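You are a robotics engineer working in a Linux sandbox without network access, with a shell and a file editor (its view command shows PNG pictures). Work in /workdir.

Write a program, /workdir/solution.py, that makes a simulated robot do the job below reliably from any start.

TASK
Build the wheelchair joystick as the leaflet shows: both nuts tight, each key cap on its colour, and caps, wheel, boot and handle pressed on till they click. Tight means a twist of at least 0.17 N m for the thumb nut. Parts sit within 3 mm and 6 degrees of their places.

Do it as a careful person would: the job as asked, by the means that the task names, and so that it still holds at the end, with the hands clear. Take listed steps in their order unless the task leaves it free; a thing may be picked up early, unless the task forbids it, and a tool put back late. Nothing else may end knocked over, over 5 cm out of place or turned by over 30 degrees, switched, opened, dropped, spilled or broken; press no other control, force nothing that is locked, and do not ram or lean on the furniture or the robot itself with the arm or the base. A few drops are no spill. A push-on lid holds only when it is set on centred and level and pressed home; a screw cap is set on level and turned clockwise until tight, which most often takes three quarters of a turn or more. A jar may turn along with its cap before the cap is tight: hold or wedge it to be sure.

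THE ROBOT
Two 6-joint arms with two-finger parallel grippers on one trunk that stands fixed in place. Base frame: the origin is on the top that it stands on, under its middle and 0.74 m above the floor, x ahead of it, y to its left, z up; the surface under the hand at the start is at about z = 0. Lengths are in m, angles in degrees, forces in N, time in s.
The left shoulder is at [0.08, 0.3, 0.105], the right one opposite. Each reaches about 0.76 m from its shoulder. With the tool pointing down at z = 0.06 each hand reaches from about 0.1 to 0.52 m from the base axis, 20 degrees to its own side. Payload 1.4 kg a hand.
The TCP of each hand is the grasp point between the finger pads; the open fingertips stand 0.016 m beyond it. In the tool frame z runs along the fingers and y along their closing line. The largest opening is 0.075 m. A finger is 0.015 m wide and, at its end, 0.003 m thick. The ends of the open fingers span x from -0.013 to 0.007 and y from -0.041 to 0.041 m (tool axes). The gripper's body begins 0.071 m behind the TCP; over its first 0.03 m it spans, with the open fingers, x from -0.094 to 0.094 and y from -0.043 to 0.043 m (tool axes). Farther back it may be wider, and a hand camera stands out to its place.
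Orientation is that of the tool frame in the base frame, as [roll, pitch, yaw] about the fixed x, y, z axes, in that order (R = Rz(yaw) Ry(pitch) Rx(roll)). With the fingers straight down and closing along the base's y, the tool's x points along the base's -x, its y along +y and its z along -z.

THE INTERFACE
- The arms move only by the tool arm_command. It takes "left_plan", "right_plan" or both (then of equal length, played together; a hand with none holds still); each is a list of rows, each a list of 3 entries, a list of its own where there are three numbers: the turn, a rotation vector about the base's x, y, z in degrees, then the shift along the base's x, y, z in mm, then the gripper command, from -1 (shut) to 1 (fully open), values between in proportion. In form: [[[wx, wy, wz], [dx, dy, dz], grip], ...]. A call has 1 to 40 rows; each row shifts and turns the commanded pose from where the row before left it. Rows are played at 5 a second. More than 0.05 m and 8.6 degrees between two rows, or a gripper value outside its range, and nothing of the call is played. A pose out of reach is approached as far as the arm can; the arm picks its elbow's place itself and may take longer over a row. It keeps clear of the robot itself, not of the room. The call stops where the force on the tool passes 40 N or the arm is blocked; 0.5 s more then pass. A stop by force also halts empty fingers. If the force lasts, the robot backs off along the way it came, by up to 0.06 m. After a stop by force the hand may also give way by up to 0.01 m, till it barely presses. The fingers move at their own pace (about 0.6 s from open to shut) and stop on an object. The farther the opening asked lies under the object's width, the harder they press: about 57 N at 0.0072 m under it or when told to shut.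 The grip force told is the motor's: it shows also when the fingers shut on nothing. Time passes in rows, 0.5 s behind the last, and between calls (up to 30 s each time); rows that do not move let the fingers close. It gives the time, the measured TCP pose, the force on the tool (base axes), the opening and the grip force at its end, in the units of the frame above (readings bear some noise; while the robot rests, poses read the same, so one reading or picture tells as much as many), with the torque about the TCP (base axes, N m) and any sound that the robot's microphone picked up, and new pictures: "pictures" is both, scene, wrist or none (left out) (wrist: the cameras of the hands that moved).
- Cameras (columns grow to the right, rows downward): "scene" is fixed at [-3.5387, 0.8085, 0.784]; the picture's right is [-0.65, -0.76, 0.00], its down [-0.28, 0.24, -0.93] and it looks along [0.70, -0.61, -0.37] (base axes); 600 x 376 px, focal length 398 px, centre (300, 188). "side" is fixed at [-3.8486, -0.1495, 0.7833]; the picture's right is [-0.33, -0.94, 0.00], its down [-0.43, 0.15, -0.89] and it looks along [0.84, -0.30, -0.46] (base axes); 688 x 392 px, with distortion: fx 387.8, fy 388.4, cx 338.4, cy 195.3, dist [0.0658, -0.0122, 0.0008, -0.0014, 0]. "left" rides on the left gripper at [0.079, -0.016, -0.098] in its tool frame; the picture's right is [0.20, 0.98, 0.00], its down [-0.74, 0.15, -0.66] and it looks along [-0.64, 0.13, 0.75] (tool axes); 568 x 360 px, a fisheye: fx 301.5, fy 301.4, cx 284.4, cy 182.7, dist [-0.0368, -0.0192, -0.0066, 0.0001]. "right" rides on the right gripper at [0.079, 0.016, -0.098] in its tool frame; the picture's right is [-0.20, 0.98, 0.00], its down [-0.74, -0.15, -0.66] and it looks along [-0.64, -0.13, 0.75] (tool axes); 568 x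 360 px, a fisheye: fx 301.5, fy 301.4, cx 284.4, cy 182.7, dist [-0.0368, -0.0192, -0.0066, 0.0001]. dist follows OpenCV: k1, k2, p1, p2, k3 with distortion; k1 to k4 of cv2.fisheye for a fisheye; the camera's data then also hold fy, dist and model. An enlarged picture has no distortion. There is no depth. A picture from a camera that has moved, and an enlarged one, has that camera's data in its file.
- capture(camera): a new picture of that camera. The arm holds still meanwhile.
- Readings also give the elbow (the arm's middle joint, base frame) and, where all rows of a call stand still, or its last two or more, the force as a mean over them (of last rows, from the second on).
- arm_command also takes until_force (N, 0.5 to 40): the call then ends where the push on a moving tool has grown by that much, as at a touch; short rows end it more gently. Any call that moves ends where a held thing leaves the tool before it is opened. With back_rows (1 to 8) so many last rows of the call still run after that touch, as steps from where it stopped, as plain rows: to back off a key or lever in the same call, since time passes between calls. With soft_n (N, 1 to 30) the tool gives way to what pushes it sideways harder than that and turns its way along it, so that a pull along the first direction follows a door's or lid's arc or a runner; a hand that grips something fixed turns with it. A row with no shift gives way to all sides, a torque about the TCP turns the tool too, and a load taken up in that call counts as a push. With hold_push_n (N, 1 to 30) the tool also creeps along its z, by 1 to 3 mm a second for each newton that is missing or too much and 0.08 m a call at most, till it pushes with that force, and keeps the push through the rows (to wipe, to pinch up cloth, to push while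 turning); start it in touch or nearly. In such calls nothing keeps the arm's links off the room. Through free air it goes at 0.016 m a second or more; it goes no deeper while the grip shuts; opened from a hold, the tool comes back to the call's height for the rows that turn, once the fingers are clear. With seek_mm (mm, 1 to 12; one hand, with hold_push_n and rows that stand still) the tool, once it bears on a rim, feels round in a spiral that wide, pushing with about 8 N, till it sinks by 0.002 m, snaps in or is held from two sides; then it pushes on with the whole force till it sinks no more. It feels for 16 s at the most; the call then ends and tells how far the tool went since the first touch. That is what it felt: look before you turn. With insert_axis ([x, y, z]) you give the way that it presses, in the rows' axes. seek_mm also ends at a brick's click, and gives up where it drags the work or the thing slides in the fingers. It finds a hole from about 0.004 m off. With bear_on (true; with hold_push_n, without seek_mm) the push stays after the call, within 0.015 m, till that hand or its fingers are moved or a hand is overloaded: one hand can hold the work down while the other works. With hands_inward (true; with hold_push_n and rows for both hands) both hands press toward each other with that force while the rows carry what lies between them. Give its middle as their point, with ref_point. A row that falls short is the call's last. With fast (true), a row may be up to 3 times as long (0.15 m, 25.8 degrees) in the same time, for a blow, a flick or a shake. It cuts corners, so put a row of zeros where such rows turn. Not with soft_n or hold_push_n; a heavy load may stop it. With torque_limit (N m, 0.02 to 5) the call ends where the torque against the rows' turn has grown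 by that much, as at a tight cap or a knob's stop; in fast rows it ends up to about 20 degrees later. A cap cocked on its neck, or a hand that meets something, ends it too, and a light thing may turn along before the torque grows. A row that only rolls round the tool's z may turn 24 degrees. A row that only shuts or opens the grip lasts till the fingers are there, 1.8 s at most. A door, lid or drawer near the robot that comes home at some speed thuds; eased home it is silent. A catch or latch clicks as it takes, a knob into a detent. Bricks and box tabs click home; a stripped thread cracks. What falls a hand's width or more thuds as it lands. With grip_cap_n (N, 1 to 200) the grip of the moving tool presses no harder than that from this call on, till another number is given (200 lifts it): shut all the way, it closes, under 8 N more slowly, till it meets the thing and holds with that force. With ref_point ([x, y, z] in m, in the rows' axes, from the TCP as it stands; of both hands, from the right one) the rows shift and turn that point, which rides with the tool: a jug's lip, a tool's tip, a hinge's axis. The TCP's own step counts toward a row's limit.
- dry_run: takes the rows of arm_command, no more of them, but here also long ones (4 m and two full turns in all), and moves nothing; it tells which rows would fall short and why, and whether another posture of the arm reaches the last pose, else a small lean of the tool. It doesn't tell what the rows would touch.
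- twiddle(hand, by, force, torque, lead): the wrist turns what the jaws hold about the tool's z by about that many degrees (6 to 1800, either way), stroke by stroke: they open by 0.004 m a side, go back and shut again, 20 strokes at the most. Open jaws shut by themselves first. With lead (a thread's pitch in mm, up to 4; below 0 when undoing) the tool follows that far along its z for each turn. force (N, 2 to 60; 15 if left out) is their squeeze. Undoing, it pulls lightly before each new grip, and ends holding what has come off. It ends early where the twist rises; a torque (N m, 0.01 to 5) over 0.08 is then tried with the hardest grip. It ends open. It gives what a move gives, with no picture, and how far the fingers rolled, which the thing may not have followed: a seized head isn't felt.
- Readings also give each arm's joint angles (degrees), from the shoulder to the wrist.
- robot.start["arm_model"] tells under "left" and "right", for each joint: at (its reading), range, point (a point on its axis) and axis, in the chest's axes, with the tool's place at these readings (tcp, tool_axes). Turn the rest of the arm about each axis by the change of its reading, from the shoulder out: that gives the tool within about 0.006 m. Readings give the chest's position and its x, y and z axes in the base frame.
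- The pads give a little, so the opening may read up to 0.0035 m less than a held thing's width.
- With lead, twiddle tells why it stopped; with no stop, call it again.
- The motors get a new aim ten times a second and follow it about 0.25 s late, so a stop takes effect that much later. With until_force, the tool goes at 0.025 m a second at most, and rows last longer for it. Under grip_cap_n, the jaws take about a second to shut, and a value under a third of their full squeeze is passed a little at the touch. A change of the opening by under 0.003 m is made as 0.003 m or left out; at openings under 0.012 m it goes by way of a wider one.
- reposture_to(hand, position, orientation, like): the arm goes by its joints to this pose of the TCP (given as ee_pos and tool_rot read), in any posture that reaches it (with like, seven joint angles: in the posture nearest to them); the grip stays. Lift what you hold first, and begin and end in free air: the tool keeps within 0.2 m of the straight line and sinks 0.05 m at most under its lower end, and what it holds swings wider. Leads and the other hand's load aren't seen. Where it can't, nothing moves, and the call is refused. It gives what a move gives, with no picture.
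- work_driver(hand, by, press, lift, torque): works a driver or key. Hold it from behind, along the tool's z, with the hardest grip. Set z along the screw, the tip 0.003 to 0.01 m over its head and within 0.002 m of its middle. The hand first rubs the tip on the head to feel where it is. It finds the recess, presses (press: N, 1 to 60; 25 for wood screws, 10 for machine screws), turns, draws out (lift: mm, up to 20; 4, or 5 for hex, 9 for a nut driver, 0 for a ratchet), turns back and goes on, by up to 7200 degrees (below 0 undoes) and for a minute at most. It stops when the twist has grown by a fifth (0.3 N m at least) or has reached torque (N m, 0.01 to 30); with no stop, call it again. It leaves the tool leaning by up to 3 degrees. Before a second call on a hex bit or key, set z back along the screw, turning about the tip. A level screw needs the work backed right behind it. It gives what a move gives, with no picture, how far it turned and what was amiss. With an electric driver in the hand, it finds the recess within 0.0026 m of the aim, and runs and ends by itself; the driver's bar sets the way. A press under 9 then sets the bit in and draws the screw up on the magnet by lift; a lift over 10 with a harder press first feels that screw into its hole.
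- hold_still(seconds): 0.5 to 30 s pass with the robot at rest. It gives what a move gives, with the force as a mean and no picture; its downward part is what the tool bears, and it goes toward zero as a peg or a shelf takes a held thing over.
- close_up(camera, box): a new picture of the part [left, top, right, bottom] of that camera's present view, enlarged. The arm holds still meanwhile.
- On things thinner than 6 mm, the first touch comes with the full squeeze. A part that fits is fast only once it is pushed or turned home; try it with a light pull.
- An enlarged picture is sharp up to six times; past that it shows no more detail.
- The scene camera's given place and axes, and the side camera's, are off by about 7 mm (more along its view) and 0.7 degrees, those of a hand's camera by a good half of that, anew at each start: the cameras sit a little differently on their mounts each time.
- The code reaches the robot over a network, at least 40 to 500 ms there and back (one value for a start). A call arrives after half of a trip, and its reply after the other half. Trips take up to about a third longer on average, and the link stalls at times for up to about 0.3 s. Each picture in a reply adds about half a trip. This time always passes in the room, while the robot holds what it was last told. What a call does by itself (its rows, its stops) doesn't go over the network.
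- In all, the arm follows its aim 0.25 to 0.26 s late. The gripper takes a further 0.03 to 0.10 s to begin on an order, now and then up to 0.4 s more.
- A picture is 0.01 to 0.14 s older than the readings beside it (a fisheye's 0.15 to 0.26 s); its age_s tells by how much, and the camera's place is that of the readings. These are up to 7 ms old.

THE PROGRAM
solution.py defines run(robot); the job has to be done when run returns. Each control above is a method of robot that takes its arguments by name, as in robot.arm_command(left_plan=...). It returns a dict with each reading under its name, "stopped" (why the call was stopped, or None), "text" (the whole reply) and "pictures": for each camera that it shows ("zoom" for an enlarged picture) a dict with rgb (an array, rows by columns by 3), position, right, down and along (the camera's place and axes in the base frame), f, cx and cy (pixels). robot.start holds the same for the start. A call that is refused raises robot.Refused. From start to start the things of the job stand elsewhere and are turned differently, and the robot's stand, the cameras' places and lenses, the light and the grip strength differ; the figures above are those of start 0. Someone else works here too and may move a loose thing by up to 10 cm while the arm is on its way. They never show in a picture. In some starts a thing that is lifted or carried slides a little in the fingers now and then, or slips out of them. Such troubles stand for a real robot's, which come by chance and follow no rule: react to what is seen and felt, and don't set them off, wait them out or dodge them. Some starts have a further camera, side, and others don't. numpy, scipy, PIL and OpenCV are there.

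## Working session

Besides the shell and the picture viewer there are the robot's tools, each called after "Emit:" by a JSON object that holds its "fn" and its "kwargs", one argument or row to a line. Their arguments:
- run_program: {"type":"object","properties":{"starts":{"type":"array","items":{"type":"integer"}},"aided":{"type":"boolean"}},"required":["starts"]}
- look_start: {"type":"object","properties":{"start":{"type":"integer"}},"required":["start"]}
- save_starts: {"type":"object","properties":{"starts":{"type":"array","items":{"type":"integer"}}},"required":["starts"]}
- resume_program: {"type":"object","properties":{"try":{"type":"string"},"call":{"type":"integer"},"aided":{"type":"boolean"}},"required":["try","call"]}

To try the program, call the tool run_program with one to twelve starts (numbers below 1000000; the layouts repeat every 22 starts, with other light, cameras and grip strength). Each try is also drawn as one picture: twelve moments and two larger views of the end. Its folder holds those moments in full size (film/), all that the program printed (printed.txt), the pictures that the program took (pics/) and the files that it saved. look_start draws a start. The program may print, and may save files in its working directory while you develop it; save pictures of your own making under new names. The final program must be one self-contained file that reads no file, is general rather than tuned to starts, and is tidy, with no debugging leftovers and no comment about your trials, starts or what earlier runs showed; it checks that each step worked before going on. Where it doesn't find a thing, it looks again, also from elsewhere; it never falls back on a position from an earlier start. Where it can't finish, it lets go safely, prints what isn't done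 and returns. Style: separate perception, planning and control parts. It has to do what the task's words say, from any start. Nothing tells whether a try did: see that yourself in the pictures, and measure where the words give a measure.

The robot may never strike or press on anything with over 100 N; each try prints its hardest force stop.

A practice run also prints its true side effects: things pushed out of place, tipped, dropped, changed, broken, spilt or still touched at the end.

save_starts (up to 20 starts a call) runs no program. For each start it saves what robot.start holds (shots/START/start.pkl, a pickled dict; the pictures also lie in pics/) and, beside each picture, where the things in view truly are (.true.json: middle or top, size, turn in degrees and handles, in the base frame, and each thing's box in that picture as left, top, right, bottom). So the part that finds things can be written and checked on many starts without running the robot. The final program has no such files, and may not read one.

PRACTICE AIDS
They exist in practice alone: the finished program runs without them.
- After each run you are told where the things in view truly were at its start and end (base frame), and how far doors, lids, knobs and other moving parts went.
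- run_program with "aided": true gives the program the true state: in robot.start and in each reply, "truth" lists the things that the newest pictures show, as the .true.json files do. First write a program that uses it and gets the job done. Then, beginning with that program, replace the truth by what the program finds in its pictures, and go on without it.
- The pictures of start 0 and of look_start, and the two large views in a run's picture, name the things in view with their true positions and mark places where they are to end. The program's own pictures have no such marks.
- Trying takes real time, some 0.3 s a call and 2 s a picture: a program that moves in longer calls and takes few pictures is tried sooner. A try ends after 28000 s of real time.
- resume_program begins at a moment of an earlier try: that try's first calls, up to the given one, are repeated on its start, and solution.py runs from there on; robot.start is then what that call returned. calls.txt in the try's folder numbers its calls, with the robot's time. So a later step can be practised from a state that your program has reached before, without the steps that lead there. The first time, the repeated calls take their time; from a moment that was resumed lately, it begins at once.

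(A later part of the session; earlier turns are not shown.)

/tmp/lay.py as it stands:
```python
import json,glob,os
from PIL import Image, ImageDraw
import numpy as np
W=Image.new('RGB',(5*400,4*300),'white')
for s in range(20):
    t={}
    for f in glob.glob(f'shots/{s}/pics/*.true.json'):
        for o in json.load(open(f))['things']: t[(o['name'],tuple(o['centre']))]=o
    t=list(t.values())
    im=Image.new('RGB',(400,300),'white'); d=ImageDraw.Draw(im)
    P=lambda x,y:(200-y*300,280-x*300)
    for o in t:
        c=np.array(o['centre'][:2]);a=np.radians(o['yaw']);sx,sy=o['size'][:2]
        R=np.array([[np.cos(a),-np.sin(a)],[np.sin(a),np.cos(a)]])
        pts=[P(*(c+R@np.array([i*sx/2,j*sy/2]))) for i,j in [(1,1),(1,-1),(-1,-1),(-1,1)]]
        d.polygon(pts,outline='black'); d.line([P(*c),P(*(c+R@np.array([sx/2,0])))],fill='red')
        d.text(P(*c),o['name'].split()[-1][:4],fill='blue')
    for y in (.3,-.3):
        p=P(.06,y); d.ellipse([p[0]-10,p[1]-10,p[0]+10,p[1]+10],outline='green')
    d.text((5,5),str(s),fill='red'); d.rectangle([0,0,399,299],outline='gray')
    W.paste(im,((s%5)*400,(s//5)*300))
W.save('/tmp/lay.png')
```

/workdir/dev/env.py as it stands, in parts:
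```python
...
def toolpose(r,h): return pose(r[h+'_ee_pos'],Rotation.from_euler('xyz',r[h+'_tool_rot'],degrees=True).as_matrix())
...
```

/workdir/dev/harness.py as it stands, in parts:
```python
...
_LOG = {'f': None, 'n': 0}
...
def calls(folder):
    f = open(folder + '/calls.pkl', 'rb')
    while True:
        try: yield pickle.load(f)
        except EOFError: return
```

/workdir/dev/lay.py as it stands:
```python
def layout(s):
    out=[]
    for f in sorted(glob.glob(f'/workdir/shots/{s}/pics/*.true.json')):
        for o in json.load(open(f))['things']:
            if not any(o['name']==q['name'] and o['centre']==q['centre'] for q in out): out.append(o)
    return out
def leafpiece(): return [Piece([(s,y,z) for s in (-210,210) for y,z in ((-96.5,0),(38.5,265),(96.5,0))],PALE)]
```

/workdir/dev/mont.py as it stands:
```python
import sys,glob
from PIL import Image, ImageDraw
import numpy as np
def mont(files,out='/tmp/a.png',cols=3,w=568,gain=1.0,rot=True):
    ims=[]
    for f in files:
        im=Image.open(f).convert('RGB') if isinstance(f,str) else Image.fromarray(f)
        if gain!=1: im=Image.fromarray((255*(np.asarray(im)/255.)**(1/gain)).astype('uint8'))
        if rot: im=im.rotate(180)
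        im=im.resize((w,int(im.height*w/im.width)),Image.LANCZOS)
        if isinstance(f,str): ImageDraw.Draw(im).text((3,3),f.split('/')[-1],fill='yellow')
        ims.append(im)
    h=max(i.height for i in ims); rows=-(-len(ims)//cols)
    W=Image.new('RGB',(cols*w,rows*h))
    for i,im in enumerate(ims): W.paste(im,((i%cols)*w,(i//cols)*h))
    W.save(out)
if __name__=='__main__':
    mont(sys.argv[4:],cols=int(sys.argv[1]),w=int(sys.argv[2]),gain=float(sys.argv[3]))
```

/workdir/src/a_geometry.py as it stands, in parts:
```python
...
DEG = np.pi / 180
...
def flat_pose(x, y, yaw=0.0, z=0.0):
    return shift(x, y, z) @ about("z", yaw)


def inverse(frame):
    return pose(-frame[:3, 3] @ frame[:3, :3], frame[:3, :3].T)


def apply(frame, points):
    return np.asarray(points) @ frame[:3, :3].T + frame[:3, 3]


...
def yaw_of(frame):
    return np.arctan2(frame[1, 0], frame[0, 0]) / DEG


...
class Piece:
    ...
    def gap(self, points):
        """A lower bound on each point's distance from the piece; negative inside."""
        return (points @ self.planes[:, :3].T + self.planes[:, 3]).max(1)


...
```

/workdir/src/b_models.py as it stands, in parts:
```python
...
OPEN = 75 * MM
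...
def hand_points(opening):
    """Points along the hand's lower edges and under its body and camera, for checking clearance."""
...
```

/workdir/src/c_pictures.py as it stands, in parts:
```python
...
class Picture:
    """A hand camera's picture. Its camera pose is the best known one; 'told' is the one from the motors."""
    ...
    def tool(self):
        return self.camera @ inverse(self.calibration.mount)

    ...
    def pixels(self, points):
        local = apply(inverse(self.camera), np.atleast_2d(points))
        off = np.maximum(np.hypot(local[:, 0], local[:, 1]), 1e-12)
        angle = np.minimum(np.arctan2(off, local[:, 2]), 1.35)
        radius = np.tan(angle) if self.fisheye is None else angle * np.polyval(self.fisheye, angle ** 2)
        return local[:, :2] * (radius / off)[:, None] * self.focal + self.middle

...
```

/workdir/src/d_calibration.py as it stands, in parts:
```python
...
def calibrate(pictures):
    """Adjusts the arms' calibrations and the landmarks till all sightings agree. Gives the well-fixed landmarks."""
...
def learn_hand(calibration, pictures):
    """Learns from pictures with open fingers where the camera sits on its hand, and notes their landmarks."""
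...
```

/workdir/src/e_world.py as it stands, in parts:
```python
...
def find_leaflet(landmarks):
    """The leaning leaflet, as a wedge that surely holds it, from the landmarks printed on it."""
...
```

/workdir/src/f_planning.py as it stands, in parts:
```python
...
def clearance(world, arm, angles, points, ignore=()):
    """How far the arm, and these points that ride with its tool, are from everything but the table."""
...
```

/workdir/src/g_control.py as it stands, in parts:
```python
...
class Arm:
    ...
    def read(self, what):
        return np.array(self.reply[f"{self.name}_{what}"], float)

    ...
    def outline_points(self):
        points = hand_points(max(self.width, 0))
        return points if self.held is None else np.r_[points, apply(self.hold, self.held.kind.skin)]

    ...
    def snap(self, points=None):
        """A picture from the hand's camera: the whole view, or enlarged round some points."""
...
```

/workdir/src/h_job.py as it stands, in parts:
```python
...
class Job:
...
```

Emit:
{"fn": "run_program", "kwargs": {
  "starts": [0,1,2,3]
}}

```text
start 0: the program ran to its end; ended at 139 s after 58 calls; force stops 0; side effects: none; picture: runs/008_start0/film.png
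truly, at the start (base frame, m): joystick case middle [0.325, -0.176, 0.028], turned -42.0 degrees; stick unit middle [0.326, 0.008, 0.043], turned -148.0 degrees; circuit board middle [0.197, -0.264, 0.01], turned -77.0 degrees; joystick cover middle [0.17, 0.143, 0.01], turned 47.0 degrees; thumb nut middle [0.382, -0.024, 0.007], turned 34.0 degrees; key cap middle [0.542, -0.228, 0.006], turned -103.0 degrees; key cap middle [0.278, -0.427, 0.006], turned 45.0 degrees; key cap middle [0.234, -0.186, 0.006], turned -28.0 degrees; speed wheel middle [0.341, -0.057, 0.008], turned -101.0 degrees; rubber boot middle [0.424, -0.304, 0.013], turned 68.0 degrees; stick handle middle [0.522, -0.163, 0.014], turned -64.0 degrees; calculator middle [0.24, 0.382, 0.01], turned -53.0 degrees; joystick leaflet middle [0.555, 0.013, 0.133], turned -47.0 degrees
truly, at the end (base frame, m): joystick case middle [0.325, -0.176, 0.028], turned -42.0 degrees; stick unit middle [0.326, 0.008, 0.043], turned -148.0 degrees; circuit board middle [0.197, -0.264, 0.01], turned -77.0 degrees; joystick cover middle [0.17, 0.143, 0.01], turned 47.0 degrees; thumb nut middle [0.146, -0.341, 0.007], turned 114.0 degrees; thumb nut middle [0.382, -0.024, 0.007], turned 34.0 degrees; key cap middle [0.542, -0.228, 0.006], turned -103.0 degrees; key cap middle [0.278, -0.427, 0.006], turned 45.0 degrees; key cap middle [0.234, -0.186, 0.006], turned -28.0 degrees; speed wheel middle [0.341, -0.057, 0.008], turned -101.0 degrees; rubber boot middle [0.424, -0.304, 0.013], turned 68.0 degrees; stick handle middle [0.522, -0.163, 0.014], turned -64.0 degrees; calculator middle [0.24, 0.382, 0.01], turned -53.0 degrees

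start 1: the program ran to its end; ended at 148 s after 59 calls; force stops 0; side effects: none; picture: runs/008_start1/film.png
truly, at the start (base frame, m): joystick case middle [0.259, -0.133, 0.028], turned 10.0 degrees; stick unit middle [0.327, -0.038, 0.043], turned 76.0 degrees; circuit board middle [0.121, 0.031, 0.01], turned 59.0 degrees; joystick cover middle [0.291, 0.203, 0.01], turned 178.0 degrees; thumb nut middle [0.264, 0.093, 0.007], turned 131.0 degrees; thumb nut middle [0.382, -0.442, 0.007], turned 5.0 degrees; key cap middle [0.437, -0.317, 0.006], turned -53.0 degrees; key cap middle [0.353, 0.04, 0.006], turned 94.0 degrees; speed wheel middle [0.409, -0.112, 0.008], turned 61.0 degrees; stick handle middle [0.393, -0.028, 0.014], turned -179.0 degrees; calculator middle [0.64, 0.4, 0.01], turned -98.0 degrees; joystick leaflet middle [0.599, 0.025, 0.133], turned -94.0 degrees; ruler middle [0.66, -0.47, 0.002], turned -82.0 degrees
truly, at the end (base frame, m): joystick case middle [0.259, -0.133, 0.028], turned 10.0 degrees; stick unit middle [0.327, -0.038, 0.043], turned 76.0 degrees; circuit board middle [0.121, 0.031, 0.01], turned 59.0 degrees; joystick cover middle [0.291, 0.203, 0.01], turned 178.0 degrees; thumb nut middle [0.264, 0.093, 0.007], turned 131.0 degrees; thumb nut middle [0.382, -0.442, 0.007], turned 5.0 degrees; key cap middle [0.437, -0.317, 0.006], turned -53.0 degrees; key cap middle [0.217, -0.011, 0.006], turned -45.0 degrees; key cap middle [0.353, 0.04, 0.006], turned 94.0 degrees; speed wheel middle [0.409, -0.112, 0.008], turned 61.0 degrees; rubber boot middle [0.102, -0.156, 0.013], turned 143.0 degrees; stick handle middle [0.393, -0.028, 0.014], turned -179.0 degrees; target ball middle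 [0.233, 0.792, 0.035], turned -90.0 degrees

start 2: the program ran to its end; ended at 141 s after 55 calls; force stops 0; side effects: none; picture: runs/008_start2/film.png
truly, at the start (base frame, m): joystick case middle [0.193, -0.2, 0.028], turned 72.0 degrees; stick unit middle [0.239, 0.143, 0.043], turned 21.0 degrees; circuit board middle [0.058, -0.117, 0.01], turned -137.0 degrees; joystick cover middle [0.25, -0.04, 0.01], turned -44.0 degrees; thumb nut middle [0.398, -0.272, 0.007], turned -173.0 degrees; thumb nut middle [0.315, -0.457, 0.007], turned -131.0 degrees; key cap middle [0.557, -0.36, 0.006], turned -164.0 degrees; key cap middle [0.409, -0.172, 0.006], turned 176.0 degrees; key cap middle [0.365, -0.144, 0.006], turned 96.0 degrees; speed wheel middle [0.316, -0.342, 0.008], turned -131.0 degrees; rubber boot middle [0.32, -0.256, 0.013], turned -92.0 degrees; stick handle middle [0.52, -0.294, 0.014], turned -152.0 degrees; calculator middle [0.24, 0.382, 0.01], turned -53.0 degrees; joystick leaflet middle [0.533, -0.003, 0.133], turned -45.0 degrees
truly, at the end (base frame, m): joystick case middle [0.193, -0.2, 0.028], turned 72.0 degrees; stick unit middle [0.239, 0.143, 0.043], turned 21.0 degrees; circuit board middle [0.058, -0.117, 0.01], turned -137.0 degrees; joystick cover middle [0.25, -0.04, 0.01], turned -44.0 degrees; thumb nut middle [0.398, -0.272, 0.007], turned -173.0 degrees; thumb nut middle [0.315, -0.457, 0.007], turned -131.0 degrees; key cap middle [0.409, -0.172, 0.006], turned 176.0 degrees; key cap middle [0.365, -0.144, 0.006], turned 96.0 degrees; speed wheel middle [0.316, -0.342, 0.008], turned -131.0 degrees; rubber boot middle [0.32, -0.256, 0.013], turned -92.0 degrees; stick handle middle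 [0.52, -0.294, 0.014], turned -152.0 degrees; calculator middle [0.24, 0.382, 0.01], turned -53.0 degrees

start 3: the program ran to its end; ended at 165 s after 59 calls; force stops 0; side effects: none; picture: runs/008_start3/film.png
truly, at the start (base frame, m): joystick case middle [0.171, -0.207, 0.028], turned -89.0 degrees; stick unit middle [0.354, -0.334, 0.043], turned -40.0 degrees; circuit board middle [0.28, -0.164, 0.01], turned 127.0 degrees; joystick cover middle [0.37, 0.092, 0.01], turned -101.0 degrees; thumb nut middle [0.312, -0.075, 0.007], turned -149.0 degrees; thumb nut middle [0.377, -0.391, 0.007], turned -2.0 degrees; key cap middle [0.379, -0.24, 0.006], turned 95.0 degrees; key cap middle [0.256, -0.259, 0.006], turned -75.0 degrees; speed wheel middle [0.355, -0.134, 0.008], turned 124.0 degrees; rubber boot middle [0.391, -0.072, 0.013], turned -137.0 degrees; joystick leaflet middle [0.563, -0.101, 0.133], turned -90.0 degrees; calculator middle [0.64, 0.3, 0.01], turned -98.0 degrees; ruler middle [0.66, -0.57, 0.002], turned -82.0 degrees; target ball middle [0.233, 0.692, 0.035], turned -90.0 degrees
truly, at the end (base frame, m): joystick case middle [0.171, -0.207, 0.028], turned -89.0 degrees; stick unit middle [0.354, -0.334, 0.043], turned -40.0 degrees; circuit board middle [0.28, -0.164, 0.01], turned 127.0 degrees; joystick cover middle [0.37, 0.092, 0.01], turned -101.0 degrees; thumb nut middle [0.312, -0.075, 0.007], turned -149.0 degrees; thumb nut middle [0.377, -0.391, 0.007], turned -2.0 degrees; key cap middle [0.379, -0.24, 0.006], turned 95.0 degrees; key cap middle [0.256, -0.259, 0.006], turned -75.0 degrees; key cap middle [0.155, -0.384, 0.006], turned -8.0 degrees; speed wheel middle [0.355, -0.134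, 0.008], turned 124.0 degrees; rubber boot middle [0.391, -0.072, 0.013], turned -137.0 degrees; stick handle middle [0.124, -0.461, 0.014], turned -95.0 degrees; target ball middle [0.233, 0.692, 0.035], turned -90.0 degrees; target ball middle [0.157, 0.736, 0.035], turned -90.0 degrees; target ball middle [0.233, 0.78, 0.035], turned -90.0 degrees; ball holder middle [0.195, 0.78, 0.006], turned -90.0 degrees
```

```bash
cd /workdir && for s in 0 1 2 3; do grep -v reply runs/008_start$s/log.txt; done; grep reply runs/008_start3/log.txt | head -22 | cut -c1-220
```

```text
[35] fingers [-4.4   0.42 -0.04] 0.796
[57] fingers [ 2.48 -3.26 -0.02] 0.807
[58] cpu 14.877
[35] fingers [-0.66 -2.08 -3.21] 0.784
[58] fingers [ 1.79 -2.4  -6.04] 0.764
[59] cpu 14.907
[35] fingers [-1.6  -0.08  5.22] 0.834
[54] fingers [-3.47  5.61  4.17] 0.839
[55] cpu 16.516
[35] fingers [ 1.59  1.99 -2.31] 0.799
[58] fingers [ 0.78  5.02 -2.38] 0.700
[59] cpu 17.120
[1] right reply t=3.1 z=140.1 lag=[ 0.    0.11 -0.2   0.74 -0.1   0.11] F=[0.9 0.  0.7] Tz=[ 0.   -0.01  0.  ] w=75 gf=0.0 stop=None 
[2] right reply t=9.4 z=140.7 lag=[ 0.12  0.06  0.32  0.39 -0.5   0.65] F=[ 0.5 -1.   0.7] Tz=[-0.01  0.01  0.  ] w=75 gf=0.0 stop=None 
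[4] right reply t=14.2 z=218.7 lag=[ 0.04  0.1  -0.26 -0.09 -0.29 -1.28] F=[ 0.7  0.5 -0.9] Tz=[-0.02  0.01  0.02] w=75 gf=0.1 stop=None 
[6] right reply t=20.0 z=135.4 lag=[-0.16 -0.07 -0.19 -0.54  0.48  0.43] F=[0.9 0.5 0.3] Tz=[ 0.02 -0.02 -0.03] w=75 gf=0.1 stop=None 
[8] right reply t=24.1 z=140.1 lag=[ 0.12  0.23  0.21 -0.63  0.3   0.05] F=[ 0.6 -0.7  0.3] Tz=[0.02 0.   0.01] w=75 gf=0.0 stop=None 
[10] right reply t=28.2 z=219.5 lag=[ 0.04  0.03 -0.02  0.46 -0.38 -0.48] F=[-0.6 -0.4 -1.8] Tz=[-0.03 -0.01  0.01] w=75 gf=0.0 stop=None 
[12] right reply t=33.2 z=137.2 lag=[-0.26 -0.09  0.39 -0.21 -0.57  2.26] F=[0.1 0.6 0.7] Tz=[-0.03  0.04  0.02] w=75 gf=0.1 stop=None 
[14] right reply t=37.7 z=140.5 lag=[ 0.06  0.19 -0.3  -0.75  0.49  0.45] F=[ 0.7 -0.1  0.9] Tz=[-0.06 -0.02 -0.01] w=75 gf=0.1 stop=None 
[16] right reply t=42.5 z=219.4 lag=[-0.01 -0.05 -0.25  0.81  0.28 -0.58] F=[-1.6 -0.9 -0.6] Tz=[ 0.01 -0.02 -0.02] w=75 gf=0.1 stop=None 
[18] right reply t=48.3 z=135.7 lag=[ 0.12 -0.18 -0.31 -0.53  0.67  0.73] F=[-1.   0.5 -0.4] Tz=[ 0.   -0.04 -0.01] w=75 gf=0.1 stop=None 
[20] right reply t=52.4 z=141.0 lag=[-0.17  0.04  0.17  0.43 -0.83  0.95] F=[1.8 0.5 0.5] Tz=[-0.01  0.01  0.01] w=75 gf=0.1 stop=None 
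[22] right reply t=56.6 z=219.3 lag=[ 0.1   0.22  0.05 -0.2   0.13 -0.68] F=[ 1.5  0.1 -0.7] Tz=[-0.01 -0.03  0.04] w=75 gf=0.0 stop=None 
[24] right reply t=61.5 z=136.0 lag=[-0.11 -0.08  0.15  0.2  -0.44  1.06] F=[0.1 0.3 1. ] Tz=[-0.01  0.02  0.01] w=75 gf=0.0 stop=None 
[26] right reply t=66.1 z=140.4 lag=[-0.04  0.05 -0.42 -0.72 -0.7   0.35] F=[0.5 0.3 0.5] Tz=[ 0.02 -0.02  0.02] w=75 gf=0.0 stop=None 
[28] right reply t=70.8 z=218.9 lag=[-0.06  0.22 -0.38 -0.18 -0.4  -1.08] F=[-0.3 -1.  -0.8] Tz=[-0.03  0.01 -0.03] w=75 gf=0.1 stop=None 
[30] right reply t=76.6 z=135.7 lag=[ 0.07 -0.16 -0.13 -0.21 -0.98  0.68] F=[-0.6  0.   0.4] Tz=[-0.02  0.01  0.  ] w=75 gf=0.1 stop=None 
[32] right reply t=80.8 z=140.7 lag=[ 0.2  -0.15  0.04  0.24 -0.69  0.72] F=[-1.   0.1  0. ] Tz=[-0.02 -0.02 -0.01] w=75 gf=0.0 stop=None 
[34] right reply t=84.9 z=219.3 lag=[-0.05 -0.   -0.07 -0.25 -0.53 -0.68] F=[ 0.7 -0.9 -0.4] Tz=[0. 0. 0.] w=75 gf=0.0 stop=None 
[36] right reply t=99.2 z=160.9 lag=[-0.06 -0.32  0.09 -1.92  0.42  0.9 ] F=[-0.2 -0.6  1.4] Tz=[ 0.02  0.03 -0.01] w=75 gf=0.2 stop=None 
[37] left reply t=103.4 z=141.3 lag=[ 0.18 -0.01 -0.25  0.17 -0.21  1.35] F=[ 0.1 -0.3  1.3] Tz=[ 0.04 -0.02 -0.03] w=75 gf=0.1 stop=None 
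[39] left reply t=107.6 z=219.4 lag=[-0.09  0.12  0.05  0.32 -0.36 -0.58] F=[0.  0.7 0.4] Tz=[0.04 0.   0.03] w=75 gf=0.1 stop=None 
[41] left reply t=112.8 z=137.5 lag=[ 0.04  0.04 -0.34  0.11  0.29  2.53] F=[-0.3 -0.8  0.1] Tz=[0.04 0.05 0.  ] w=75 gf=0.0 stop=None 
```

Emit:
{"fn": "run_program", "kwargs": {
  "starts": [4,5,6,7,8,9],
  "aided": true
}}

```text
start 4: the program ran to its end; ended at 143 s after 59 calls; force stops 0; side effects: none; picture: runs/009_start4/film.png
truly, at the start (base frame, m): joystick case middle [0.258, -0.181, 0.028], turned 91.0 degrees; stick unit middle [0.178, -0.142, 0.043], turned -56.0 degrees; circuit board middle [0.279, -0.02, 0.01], turned 92.0 degrees; joystick cover middle [0.401, 0.015, 0.01], turned 116.0 degrees; thumb nut middle [0.246, -0.617, 0.007], turned -23.0 degrees; thumb nut middle [0.409, -0.207, 0.007], turned -67.0 degrees; key cap middle [0.442, -0.432, 0.006], turned -169.0 degrees; key cap middle [0.341, -0.216, 0.006], turned 44.0 degrees; key cap middle [0.214, -0.479, 0.006], turned -132.0 degrees; speed wheel middle [0.427, -0.387, 0.008], turned -72.0 degrees; rubber boot middle [0.369, -0.297, 0.013], turned 28.0 degrees; stick handle middle [0.135, -0.403, 0.014], turned 13.0 degrees; joystick leaflet middle [0.584, -0.163, 0.133], turned -88.0 degrees; calculator middle [0.64, 0.2, 0.01], turned -98.0 degrees; target ball middle [0.233, 0.592, 0.035], turned -90.0 degrees; cone holder middle [0.355, 0.69, 0.011], turned -90.0 degrees
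truly, at the end (base frame, m): joystick case middle [0.258, -0.181, 0.028], turned 91.0 degrees; stick unit middle [0.178, -0.142, 0.043], turned -56.0 degrees; circuit board middle [0.279, -0.02, 0.01], turned 92.0 degrees; joystick cover middle [0.401, 0.015, 0.01], turned 116.0 degrees; thumb nut middle [0.246, -0.617, 0.007], turned -23.0 degrees; thumb nut middle [0.409, -0.207, 0.007], turned -67.0 degrees; key cap middle [0.442, -0.432, 0.006], turned -169.0 degrees; key cap middle [0.341, -0.216, 0.006], turned 44.0 degrees; key cap middle [0.214, -0.479, 0.006], turned -132.0 degrees; speed wheel middle [0.427, -0.387, 0.008], turned -72.0 degrees; rubber boot middle [0.369, -0.297, 0.013], turned 28.0 degrees; stick handle middle [0.135, -0.403, 0.014], turned 13.0 degrees; target ball middle [0.233, 0.592, 0.035], turned -90.0 degrees; target ball middle [0.157, 0.636, 0.035], turned -90.0 degrees; ball holder middle [0.195, 0.68, 0.006], turned -90.0 degrees; cone holder middle [0.355, 0.69, 0.011], turned -90.0 degrees

start 5: the program ran to its end; ended at 141 s after 57 calls; force stops 0; side effects: none; picture: runs/009_start5/film.png
truly, at the start (base frame, m): joystick case middle [0.272, -0.135, 0.028], turned 76.0 degrees; stick unit middle [0.048, -0.077, 0.043], turned -112.0 degrees; joystick cover middle [0.191, -0.047, 0.01], turned -138.0 degrees; key cap middle [0.297, -0.296, 0.006], turned 6.0 degrees; key cap middle [0.472, -0.195, 0.006], turned 82.0 degrees; key cap middle [0.401, -0.24, 0.006], turned -93.0 degrees; speed wheel middle [0.244, -0.339, 0.008], turned -26.0 degrees; rubber boot middle [0.267, -0.396, 0.013], turned -151.0 degrees; stick handle middle [0.442, -0.332, 0.014], turned 103.0 degrees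; calculator middle [0.24, 0.382, 0.01], turned -53.0 degrees; joystick leaflet middle [0.461, 0.051, 0.133], turned -58.0 degrees
truly, at the end (base frame, m): joystick case middle [0.272, -0.135, 0.028], turned 76.0 degrees; stick unit middle [0.048, -0.077, 0.043], turned -112.0 degrees; circuit board middle [0.091, -0.155, 0.01], turned 145.0 degrees; joystick cover middle [0.191, -0.047, 0.01], turned -138.0 degrees; thumb nut middle [0.55, -0.428, 0.007], turned -50.0 degrees; thumb nut middle [0.145, -0.31, 0.007], turned 177.0 degrees; key cap middle [0.297, -0.296, 0.006], turned 6.0 degrees; key cap middle [0.472, -0.195, 0.006], turned 82.0 degrees; key cap middle [0.401, -0.24, 0.006], turned -93.0 degrees; speed wheel middle [0.244, -0.339, 0.008], turned -26.0 degrees; rubber boot middle [0.267, -0.396, 0.013], turned -151.0 degrees; stick handle middle [0.442, -0.332, 0.014], turned 103.0 degrees; calculator middle [0.24, 0.382, 0.01], turned -53.0 degrees; joystick leaflet middle [0.461, 0.051, 0.133], turned -58.0 degrees

start 6: the program ran to its end; ended at 148 s after 53 calls; force stops 0; side effects: none; picture: runs/009_start6/film.png
truly, at the start (base frame, m): joystick case middle [0.373, -0.135, 0.028], turned 44.0 degrees; stick unit middle [0.347, -0.048, 0.043], turned -36.0 degrees; joystick cover middle [0.152, 0.062, 0.01], turned -50.0 degrees; thumb nut middle [0.61, -0.164, 0.007], turned 178.0 degrees; thumb nut middle [0.528, -0.459, 0.007], turned -142.0 degrees; key cap middle [0.484, -0.318, 0.006], turned 90.0 degrees; key cap middle [0.26, -0.439, 0.006], turned 114.0 degrees; speed wheel middle [0.37, -0.368, 0.008], turned -106.0 degrees; rubber boot middle [0.261, -0.248, 0.013], turned 24.0 degrees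; stick handle middle [0.441, -0.163, 0.014], turned 128.0 degrees; calculator middle [0.24, 0.382, 0.01], turned -53.0 degrees; joystick leaflet middle [0.486, 0.078, 0.133], turned -45.0 degrees
truly, at the end (base frame, m): joystick case middle [0.373, -0.135, 0.028], turned 44.0 degrees; stick unit middle [0.347, -0.048, 0.043], turned -36.0 degrees; circuit board middle [0.098, -0.081, 0.01], turned -46.0 degrees; joystick cover middle [0.152, 0.062, 0.01], turned -50.0 degrees; thumb nut middle [0.61, -0.164, 0.007], turned 178.0 degrees; thumb nut middle [0.528, -0.459, 0.007], turned -142.0 degrees; key cap middle [0.484, -0.318, 0.006], turned 90.0 degrees; key cap middle [0.1, -0.168, 0.006], turned -91.0 degrees; key cap middle [0.26, -0.439, 0.006], turned 114.0 degrees; speed wheel middle [0.37, -0.368, 0.008], turned -106.0 degrees; rubber boot middle [0.261, -0.248, 0.013], turned 24.0 degrees; stick handle middle [0.441, -0.163, 0.014], turned 128.0 degrees; calculator middle [0.24, 0.382, 0.01], turned -53.0 degrees; joystick leaflet middle [0.486, 0.078, 0.133], turned -45.0 degrees

start 7: the program crashed; ended at 82 s after 36 calls; force stops 0; side effects: none; picture: runs/009_start7/film.png
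truly, at the start (base frame, m): joystick case middle [0.263, -0.191, 0.028], turned -44.0 degrees; stick unit middle [0.333, -0.138, 0.043], turned 125.0 degrees; circuit board middle [0.232, -0.366, 0.01], turned -41.0 degrees; joystick cover middle [0.148, 0.028, 0.01], turned 142.0 degrees; thumb nut middle [0.269, -0.067, 0.007], turned -107.0 degrees; thumb nut middle [0.435, -0.204, 0.007], turned 27.0 degrees; key cap middle [0.327, -0.3, 0.006], turned 16.0 degrees; key cap middle [0.441, -0.331, 0.006], turned 60.0 degrees; key cap middle [0.39, -0.235, 0.006], turned -57.0 degrees; speed wheel middle [0.346, -0.358, 0.008], turned -69.0 degrees; rubber boot middle [0.63, -0.267, 0.013], turned 127.0 degrees; stick handle middle [0.425, -0.267, 0.014], turned 57.0 degrees; calculator middle [0.24, 0.382, 0.01], turned -53.0 degrees; joystick leaflet middle [0.456, 0.076, 0.133], turned -41.0 degrees
truly, at the end (base frame, m): joystick case middle [0.263, -0.191, 0.028], turned -44.0 degrees; stick unit middle [0.333, -0.138, 0.043], turned 125.0 degrees; circuit board middle [0.232, -0.366, 0.01], turned -41.0 degrees; joystick cover middle [0.148, 0.028, 0.01], turned 142.0 degrees; thumb nut middle [0.269, -0.067, 0.007], turned -107.0 degrees; thumb nut middle [0.435, -0.204, 0.007], turned 27.0 degrees; key cap middle [0.327, -0.3, 0.006], turned 16.0 degrees; key cap middle [0.441, -0.331, 0.006], turned 60.0 degrees; key cap middle [0.39, -0.235, 0.006], turned -57.0 degrees; speed wheel middle [0.346, -0.358, 0.008], turned -69.0 degrees; rubber boot middle [0.63, -0.267, 0.013], turned 127.0 degrees; stick handle middle [0.425, -0.267, 0.014], turned 57.0 degrees; calculator middle [0.24, 0.382, 0.01], turned -53.0 degrees; joystick leaflet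 middle [0.456, 0.076, 0.133], turned -41.0 degrees
Traceback (most recent call last):
  File "solution.py", line 1118, in run
    t=time.process_time(); job=Job(Recorder(robot)); job.survey(); log('cpu',time.process_time()-t)
                                                     ~~~~~~~~~~^^
  File "solution.py", line 1069, in survey
    learn_hand(arm.calibration, own)
    ~~~~~~~~~~^^^^^^^^^^^^^^^^^^^^^^
  File "solution.py", line 719, in learn_hand
    calibration.told_mount = nudge(mounts[0], np.median([step_between(mounts[0], mount) for mount in mounts], 0))
                                   ~~~~~~^^^
IndexError: list index out of range

start 8: the program ran to its end; ended at 147 s after 59 calls; force stops 0; side effects: none; picture: runs/009_start8/film.png
truly, at the start (base frame, m): joystick case middle [0.19, -0.096, 0.028], turned 11.0 degrees; stick unit middle [0.379, -0.319, 0.043], turned 122.0 degrees; joystick cover middle [0.356, 0.051, 0.01], turned -82.0 degrees; thumb nut middle [0.196, -0.388, 0.007], turned -104.0 degrees; key cap middle [0.327, -0.292, 0.006], turned 41.0 degrees; key cap middle [0.422, -0.193, 0.006], turned -133.0 degrees; rubber boot middle [0.302, -0.455, 0.013], turned 144.0 degrees; stick handle middle [0.261, -0.633, 0.014], turned -81.0 degrees; joystick leaflet middle [0.585, -0.26, 0.133], turned -79.0 degrees; calculator middle [0.64, 0.2, 0.01], turned -98.0 degrees; target ball middle [0.233, 0.592, 0.035], turned -90.0 degrees; cone holder middle [0.355, 0.69, 0.011], turned -90.0 degrees; target ball middle [0.157, 0.636, 0.035], turned -90.0 degrees; target ball middle [0.233, 0.68, 0.035], turned -90.0 degrees; ball holder middle [0.195, 0.68, 0.006], turned -90.0 degrees
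truly, at the end (base frame, m): joystick case middle [0.19, -0.096, 0.028], turned 11.0 degrees; stick unit middle [0.379, -0.319, 0.043], turned 122.0 degrees; circuit board middle [0.158, -0.212, 0.01], turned 32.0 degrees; joystick cover middle [0.356, 0.051, 0.01], turned -82.0 degrees; thumb nut middle [0.14, -0.457, 0.007], turned -32.0 degrees; thumb nut middle [0.196, -0.388, 0.007], turned -104.0 degrees; key cap middle [0.327, -0.292, 0.006], turned 41.0 degrees; key cap middle [0.422, -0.193, 0.006], turned -133.0 degrees; key cap middle [0.113, -0.398, 0.006], turned 172.0 degrees; speed wheel middle [0.097, -0.562, 0.008], turned 11.0 degrees; rubber boot middle [0.302, -0.455, 0.013], turned 144.0 degrees; stick handle middle [0.261, -0.633, 0.014], turned -81.0 degrees; target ball middle [0.233, 0.592, 0.035], turned -90.0 degrees; target ball middle [0.157, 0.636, 0.035], turned -90.0 degrees; target ball middle [0.233, 0.68, 0.035], turned -90.0 degrees; ball holder middle [0.195, 0.68, 0.006], turned -90.0 degrees

start 9: the program crashed; ended at 85 s after 36 calls; force stops 0; side effects: none; picture: runs/009_start9/film.png
truly, at the start (base frame, m): joystick case middle [0.356, -0.21, 0.028], turned -49.0 degrees; stick unit middle [0.121, 0.028, 0.043], turned -40.0 degrees; circuit board middle [0.358, -0.056, 0.01], turned -143.0 degrees; joystick cover middle [0.239, 0.023, 0.01], turned 123.0 degrees; thumb nut middle [0.23, -0.127, 0.007], turned -3.0 degrees; thumb nut middle [0.559, -0.333, 0.007], turned 116.0 degrees; key cap middle [0.245, -0.275, 0.006], turned 140.0 degrees; key cap middle [0.203, -0.288, 0.006], turned 67.0 degrees; speed wheel middle [0.421, -0.378, 0.008], turned -140.0 degrees; rubber boot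 middle [0.187, -0.347, 0.013], turned 124.0 degrees; stick handle middle [0.495, -0.393, 0.014], turned -46.0 degrees; calculator middle [0.24, 0.382, 0.01], turned -53.0 degrees; joystick leaflet middle [0.542, 0.02, 0.133], turned -33.0 degrees
truly, at the end (base frame, m): joystick case middle [0.356, -0.21, 0.028], turned -49.0 degrees; stick unit middle [0.121, 0.028, 0.043], turned -40.0 degrees; circuit board middle [0.358, -0.056, 0.01], turned -143.0 degrees; joystick cover middle [0.239, 0.023, 0.01], turned 123.0 degrees; thumb nut middle [0.23, -0.127, 0.007], turned -3.0 degrees; thumb nut middle [0.559, -0.333, 0.007], turned 116.0 degrees; key cap middle [0.245, -0.275, 0.006], turned 140.0 degrees; key cap middle [0.203, -0.288, 0.006], turned 67.0 degrees; key cap middle [0.168, -0.202, 0.006], turned -19.0 degrees; rubber boot middle [0.187, -0.347, 0.013], turned 124.0 degrees; stick handle middle [0.495, -0.393, 0.014], turned -46.0 degrees; calculator middle [0.24, 0.382, 0.01], turned -53.0 degrees; joystick leaflet middle [0.542, 0.02, 0.133], turned -33.0 degrees
Traceback (most recent call last):
  File "solution.py", line 1118, in run
    t=time.process_time(); job=Job(Recorder(robot)); job.survey(); log('cpu',time.process_time()-t)
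                                                     ~~~~~~~~~~^^
  File "solution.py", line 1069, in survey
    learn_hand(arm.calibration, own)
    ~~~~~~~~~~^^^^^^^^^^^^^^^^^^^^^^
  File "solution.py", line 719, in learn_hand
    calibration.told_mount = nudge(mounts[0], np.median([step_between(mounts[0], mount) for mount in mounts], 0))
                                   ~~~~~~^^^
IndexError: list index out of range
```

```bash
cd /workdir && cat > dev/sv.py <<'E'
exec(open('/workdir/dev/env.py').read()); exec(open('/workdir/dev/lay.py').read())
def survey_of(folder,n=70):
    it=calls(folder); st=next(it)[2]
    class R: start=st
    job=Job(R); arms={a.name:a for a in job.arms}; P={'right':[],'left':[]}; T=list(st.get('truth',[]))
    for k,(name,kw,r) in enumerate(it):
        if k>n: break
        T+=r.get('truth',[])
        if name=='arm_command':
            for h in arms:
                if h+'_plan' in kw: arms[h].reply=r; arms[h].aim=arms[h].told
        elif name=='capture':
            a=arms[kw['camera']]; R.capture=staticmethod(lambda camera:r); P[a.name].append(a.snap())
    return job,P,T
E
cat > /tmp/v.py <<'E'
exec(open('dev/sv.py').read()); _LOG['quiet']=1
for s in (7,9,5,6):
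    job,P,T=survey_of(f'runs/009_start{s}'); learn_hand(job.right.calibration,P['right']); X=calibrate(P['right']); L=find_leaflet(X); job.world.leaflet=L
    o=[o for o in T if 'leaflet' in o['name']][0]; F=flat_pose(*o['centre'][:2],o['yaw'])
    print(s,len(X),yaw_of(L[0][1]),o['yaw'],apply(inverse(F)@L[0][1],L[0][0][0].points)[[0,3]]*1000, job.right.calibration.values[:6]/DEG)
    a=job.left; print('  left now',clearance(job.world,a,a.aim_angles,a.outline_points()), 'true',leafpiece()[0].gap(apply(inverse(F)@a.tool,a.outline_points())).min(),a.tool[:3,3])
E
python3 /tmp/v.py
```

```text
7 137 -39.00000000000003 -41.0 [[-225.28  -93.53    0.  ]
 [ 207.09  -78.44    0.  ]] [ 0.    0.56 -0.73 -2.15  5.07  1.9 ]
  left now -0.025871818371905317 true -0.013849017913436151 [0.3  0.3  0.12]
9 218 -31.499999999999986 -33.0 [[-225.24 -103.85    0.  ]
 [ 213.19  -92.36    0.  ]] [ 0.    0.23 -0.85  1.04 -0.54 -0.32]
  left now -0.018848879409942842 true -0.012826031856601583 [0.39 0.22 0.12]
5 217 -58.000000000000014 -58.0 [[-212.21 -103.68    0.  ]
 [ 212.32 -103.68    0.  ]] [ 0.    0.52 -0.62  2.41 -1.41 -1.16]
  left now 0.05 true 0.13364653047275274 [0.19 0.37 0.16]
6 200 -44.00000000000002 -45.0 [[-235.99 -100.1     0.  ]
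 [ 200.56  -92.48    0.  ]] [ 0.    0.5  -0.21  0.94  3.03 -0.42]
  left now 0.05 true 0.11629708131454317 [0.2  0.36 0.16]
```

```bash
cd /workdir && cat > /tmp/v.py <<'E'
exec(open('dev/sv.py').read()); _LOG['quiet']=1
o=[]
for s in (7,9):
    st=next(calls(f'runs/009_start{s}'))[2]; o.append(st['pictures']['left']['rgb'][::-1,::-1])
    sc=st['pictures']['scene']; L=[q for q in st['truth'] if 'leaflet' in q['name']][0]; u=Picture(sc).pixels(np.array(L['centre']))[0].astype(int); o.append(sc['rgb'][max(0,u[1]-30):u[1]+30,u[0]-48:u[0]+48])
job,P,T=survey_of('runs/009_start6'); o+=[p.rgb[::-1,::-1] for p in P['left'][1:6]]
mont(o,cols=3,w=568,gain=1.5,rot=False)
E
python3 /tmp/v.py
```

```text
Traceback (most recent call last):
  File "/tmp/v.py", line 7, in <module>
    mont(o,cols=3,w=568,gain=1.5,rot=False)
    ~~~~^^^^^^^^^^^^^^^^^^^^^^^^^^^^^^^^^^^
  File "<string>", line 10, in mont
ZeroDivisionError: division by zero
```

View /tmp/a.png

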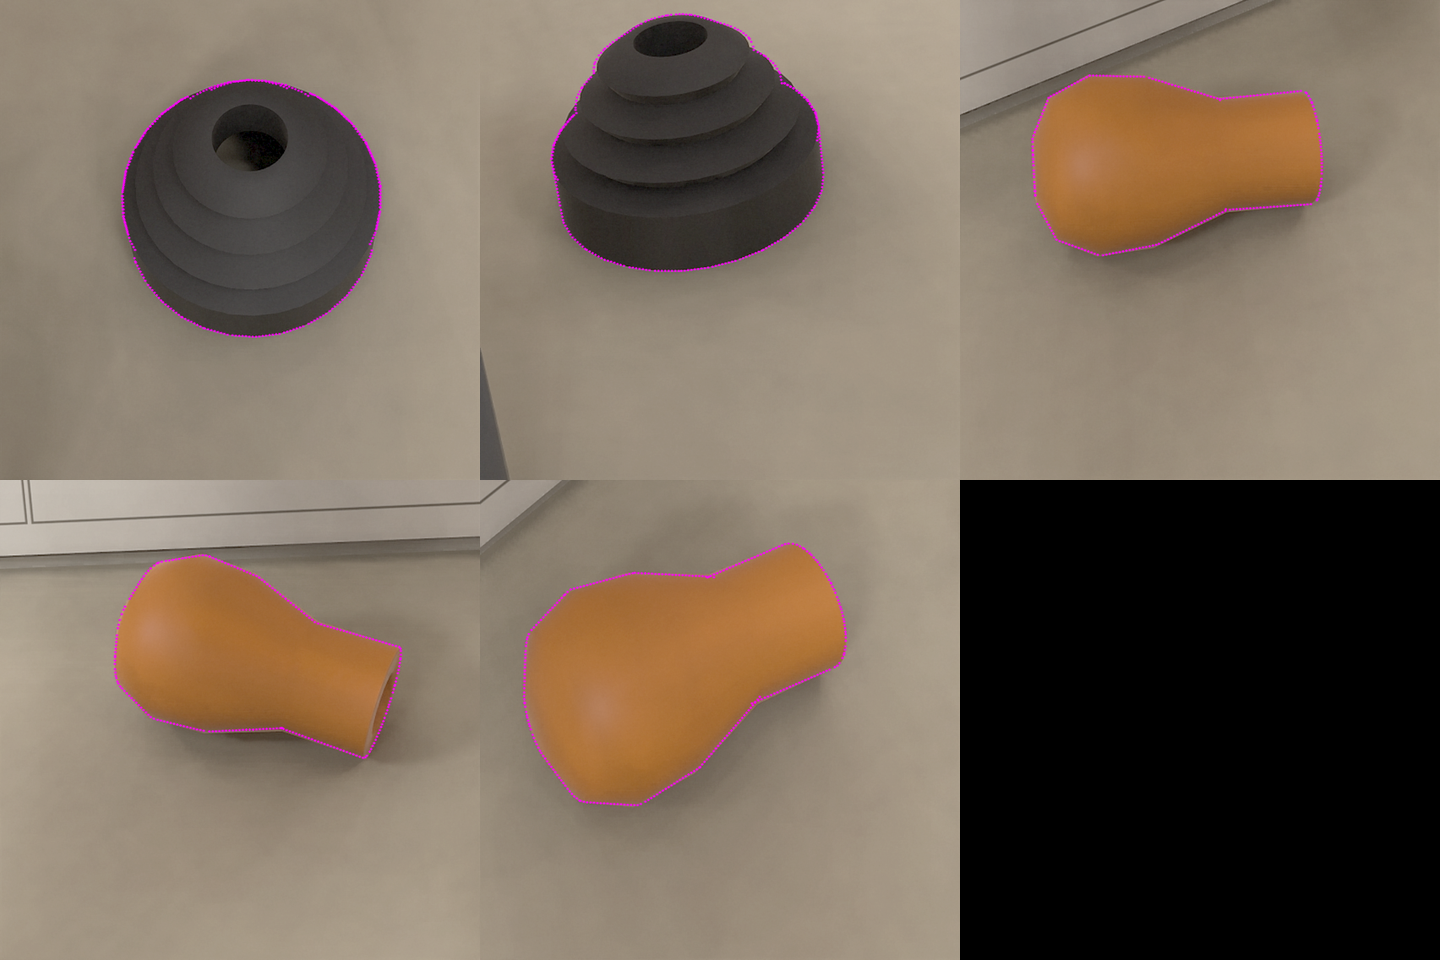

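```bash
cd /workdir && cat > /tmp/v.py <<'E'
exec(open('dev/sv.py').read()); _LOG['quiet']=1
o=[]
for s in (7,9):
    st=next(calls(f'runs/009_start{s}'))[2]; o.append(st['pictures']['left']['rgb'][::-1,::-1])
job,P,T=survey_of('runs/009_start6'); o+=[p.rgb[::-1,::-1] for p in P['left'][3:7]]
mont(o,cols=3,w=500,gain=1.5,rot=False)
for s in range(20):
    st=pickle.load(open(f'shots/{s}/start.pkl','rb')); L=[o for o in layout(s) if 'leaflet' in o['name']][0]
    print(s,st['left_ee_pos'],st['right_ee_pos'],[round(1000*leafpiece()[0].gap(apply(inverse(flat_pose(*L['centre'][:2],L['yaw']))@toolpose(st,h),hand_points(OPEN))).min()) for h in('left','right')])
E
python3 /tmp/v.py
```

```text
0 [0.3055, 0.2969, 0.1295] [0.3984, -0.2968, 0.119] [62, 192]
1 [0.3969, 0.2967, 0.1126] [0.398, -0.297, 0.1194] [103, 75]
2 [0.3055, 0.2973, 0.127] [0.3986, -0.2966, 0.1218] [57, 175]
3 [0.3978, 0.2969, 0.1138] [0.3976, -0.2971, 0.121] [127, 60]
4 [0.397, 0.2971, 0.1128] [0.398, -0.2973, 0.1191] [194, 80]
5 [0.3063, 0.2967, 0.1793] [0.3979, -0.2973, 0.1197] [23, 112]
6 [0.3067, 0.2978, 0.1803] [0.3982, -0.2975, 0.1206] [10, 196]
7 [0.3048, 0.2982, 0.123] [0.3967, -0.2989, 0.1235] [-14, 192]
8 [0.3982, 0.2967, 0.1057] [0.3962, -0.2969, 0.1224] [299, 77]
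9 [0.3879, 0.2214, 0.1239] [0.398, -0.2971, 0.1203] [-12, 218]
10 [0.3883, 0.2209, 0.1187] [0.3967, -0.2971, 0.1234] [21, 145]
11 [0.3972, 0.2972, 0.1125] [0.3978, -0.2971, 0.1196] [160, 88]
12 [0.3964, 0.2973, 0.1109] [0.398, -0.2963, 0.1187] [58, 163]
13 [0.3978, 0.297, 0.1108] [0.3979, -0.2966, 0.12] [68, 102]
14 [0.3977, 0.2969, 0.1052] [0.3977, -0.2971, 0.1184] [85, 153]
15 [0.3977, 0.2968, 0.1129] [0.3981, -0.2967, 0.1199] [35, 158]
16 [0.3976, 0.2969, 0.1128] [0.3979, -0.2975, 0.1196] [247, 52]
17 [0.388, 0.2209, 0.1231] [0.1873, -0.6283, 0.119] [0, 465]
18 [0.3991, 0.2969, 0.1198] [0.3955, -0.2975, 0.1227] [59, 153]
19 [0.3038, 0.2978, 0.1448] [0.3962, -0.2969, 0.123] [35, 183]
```

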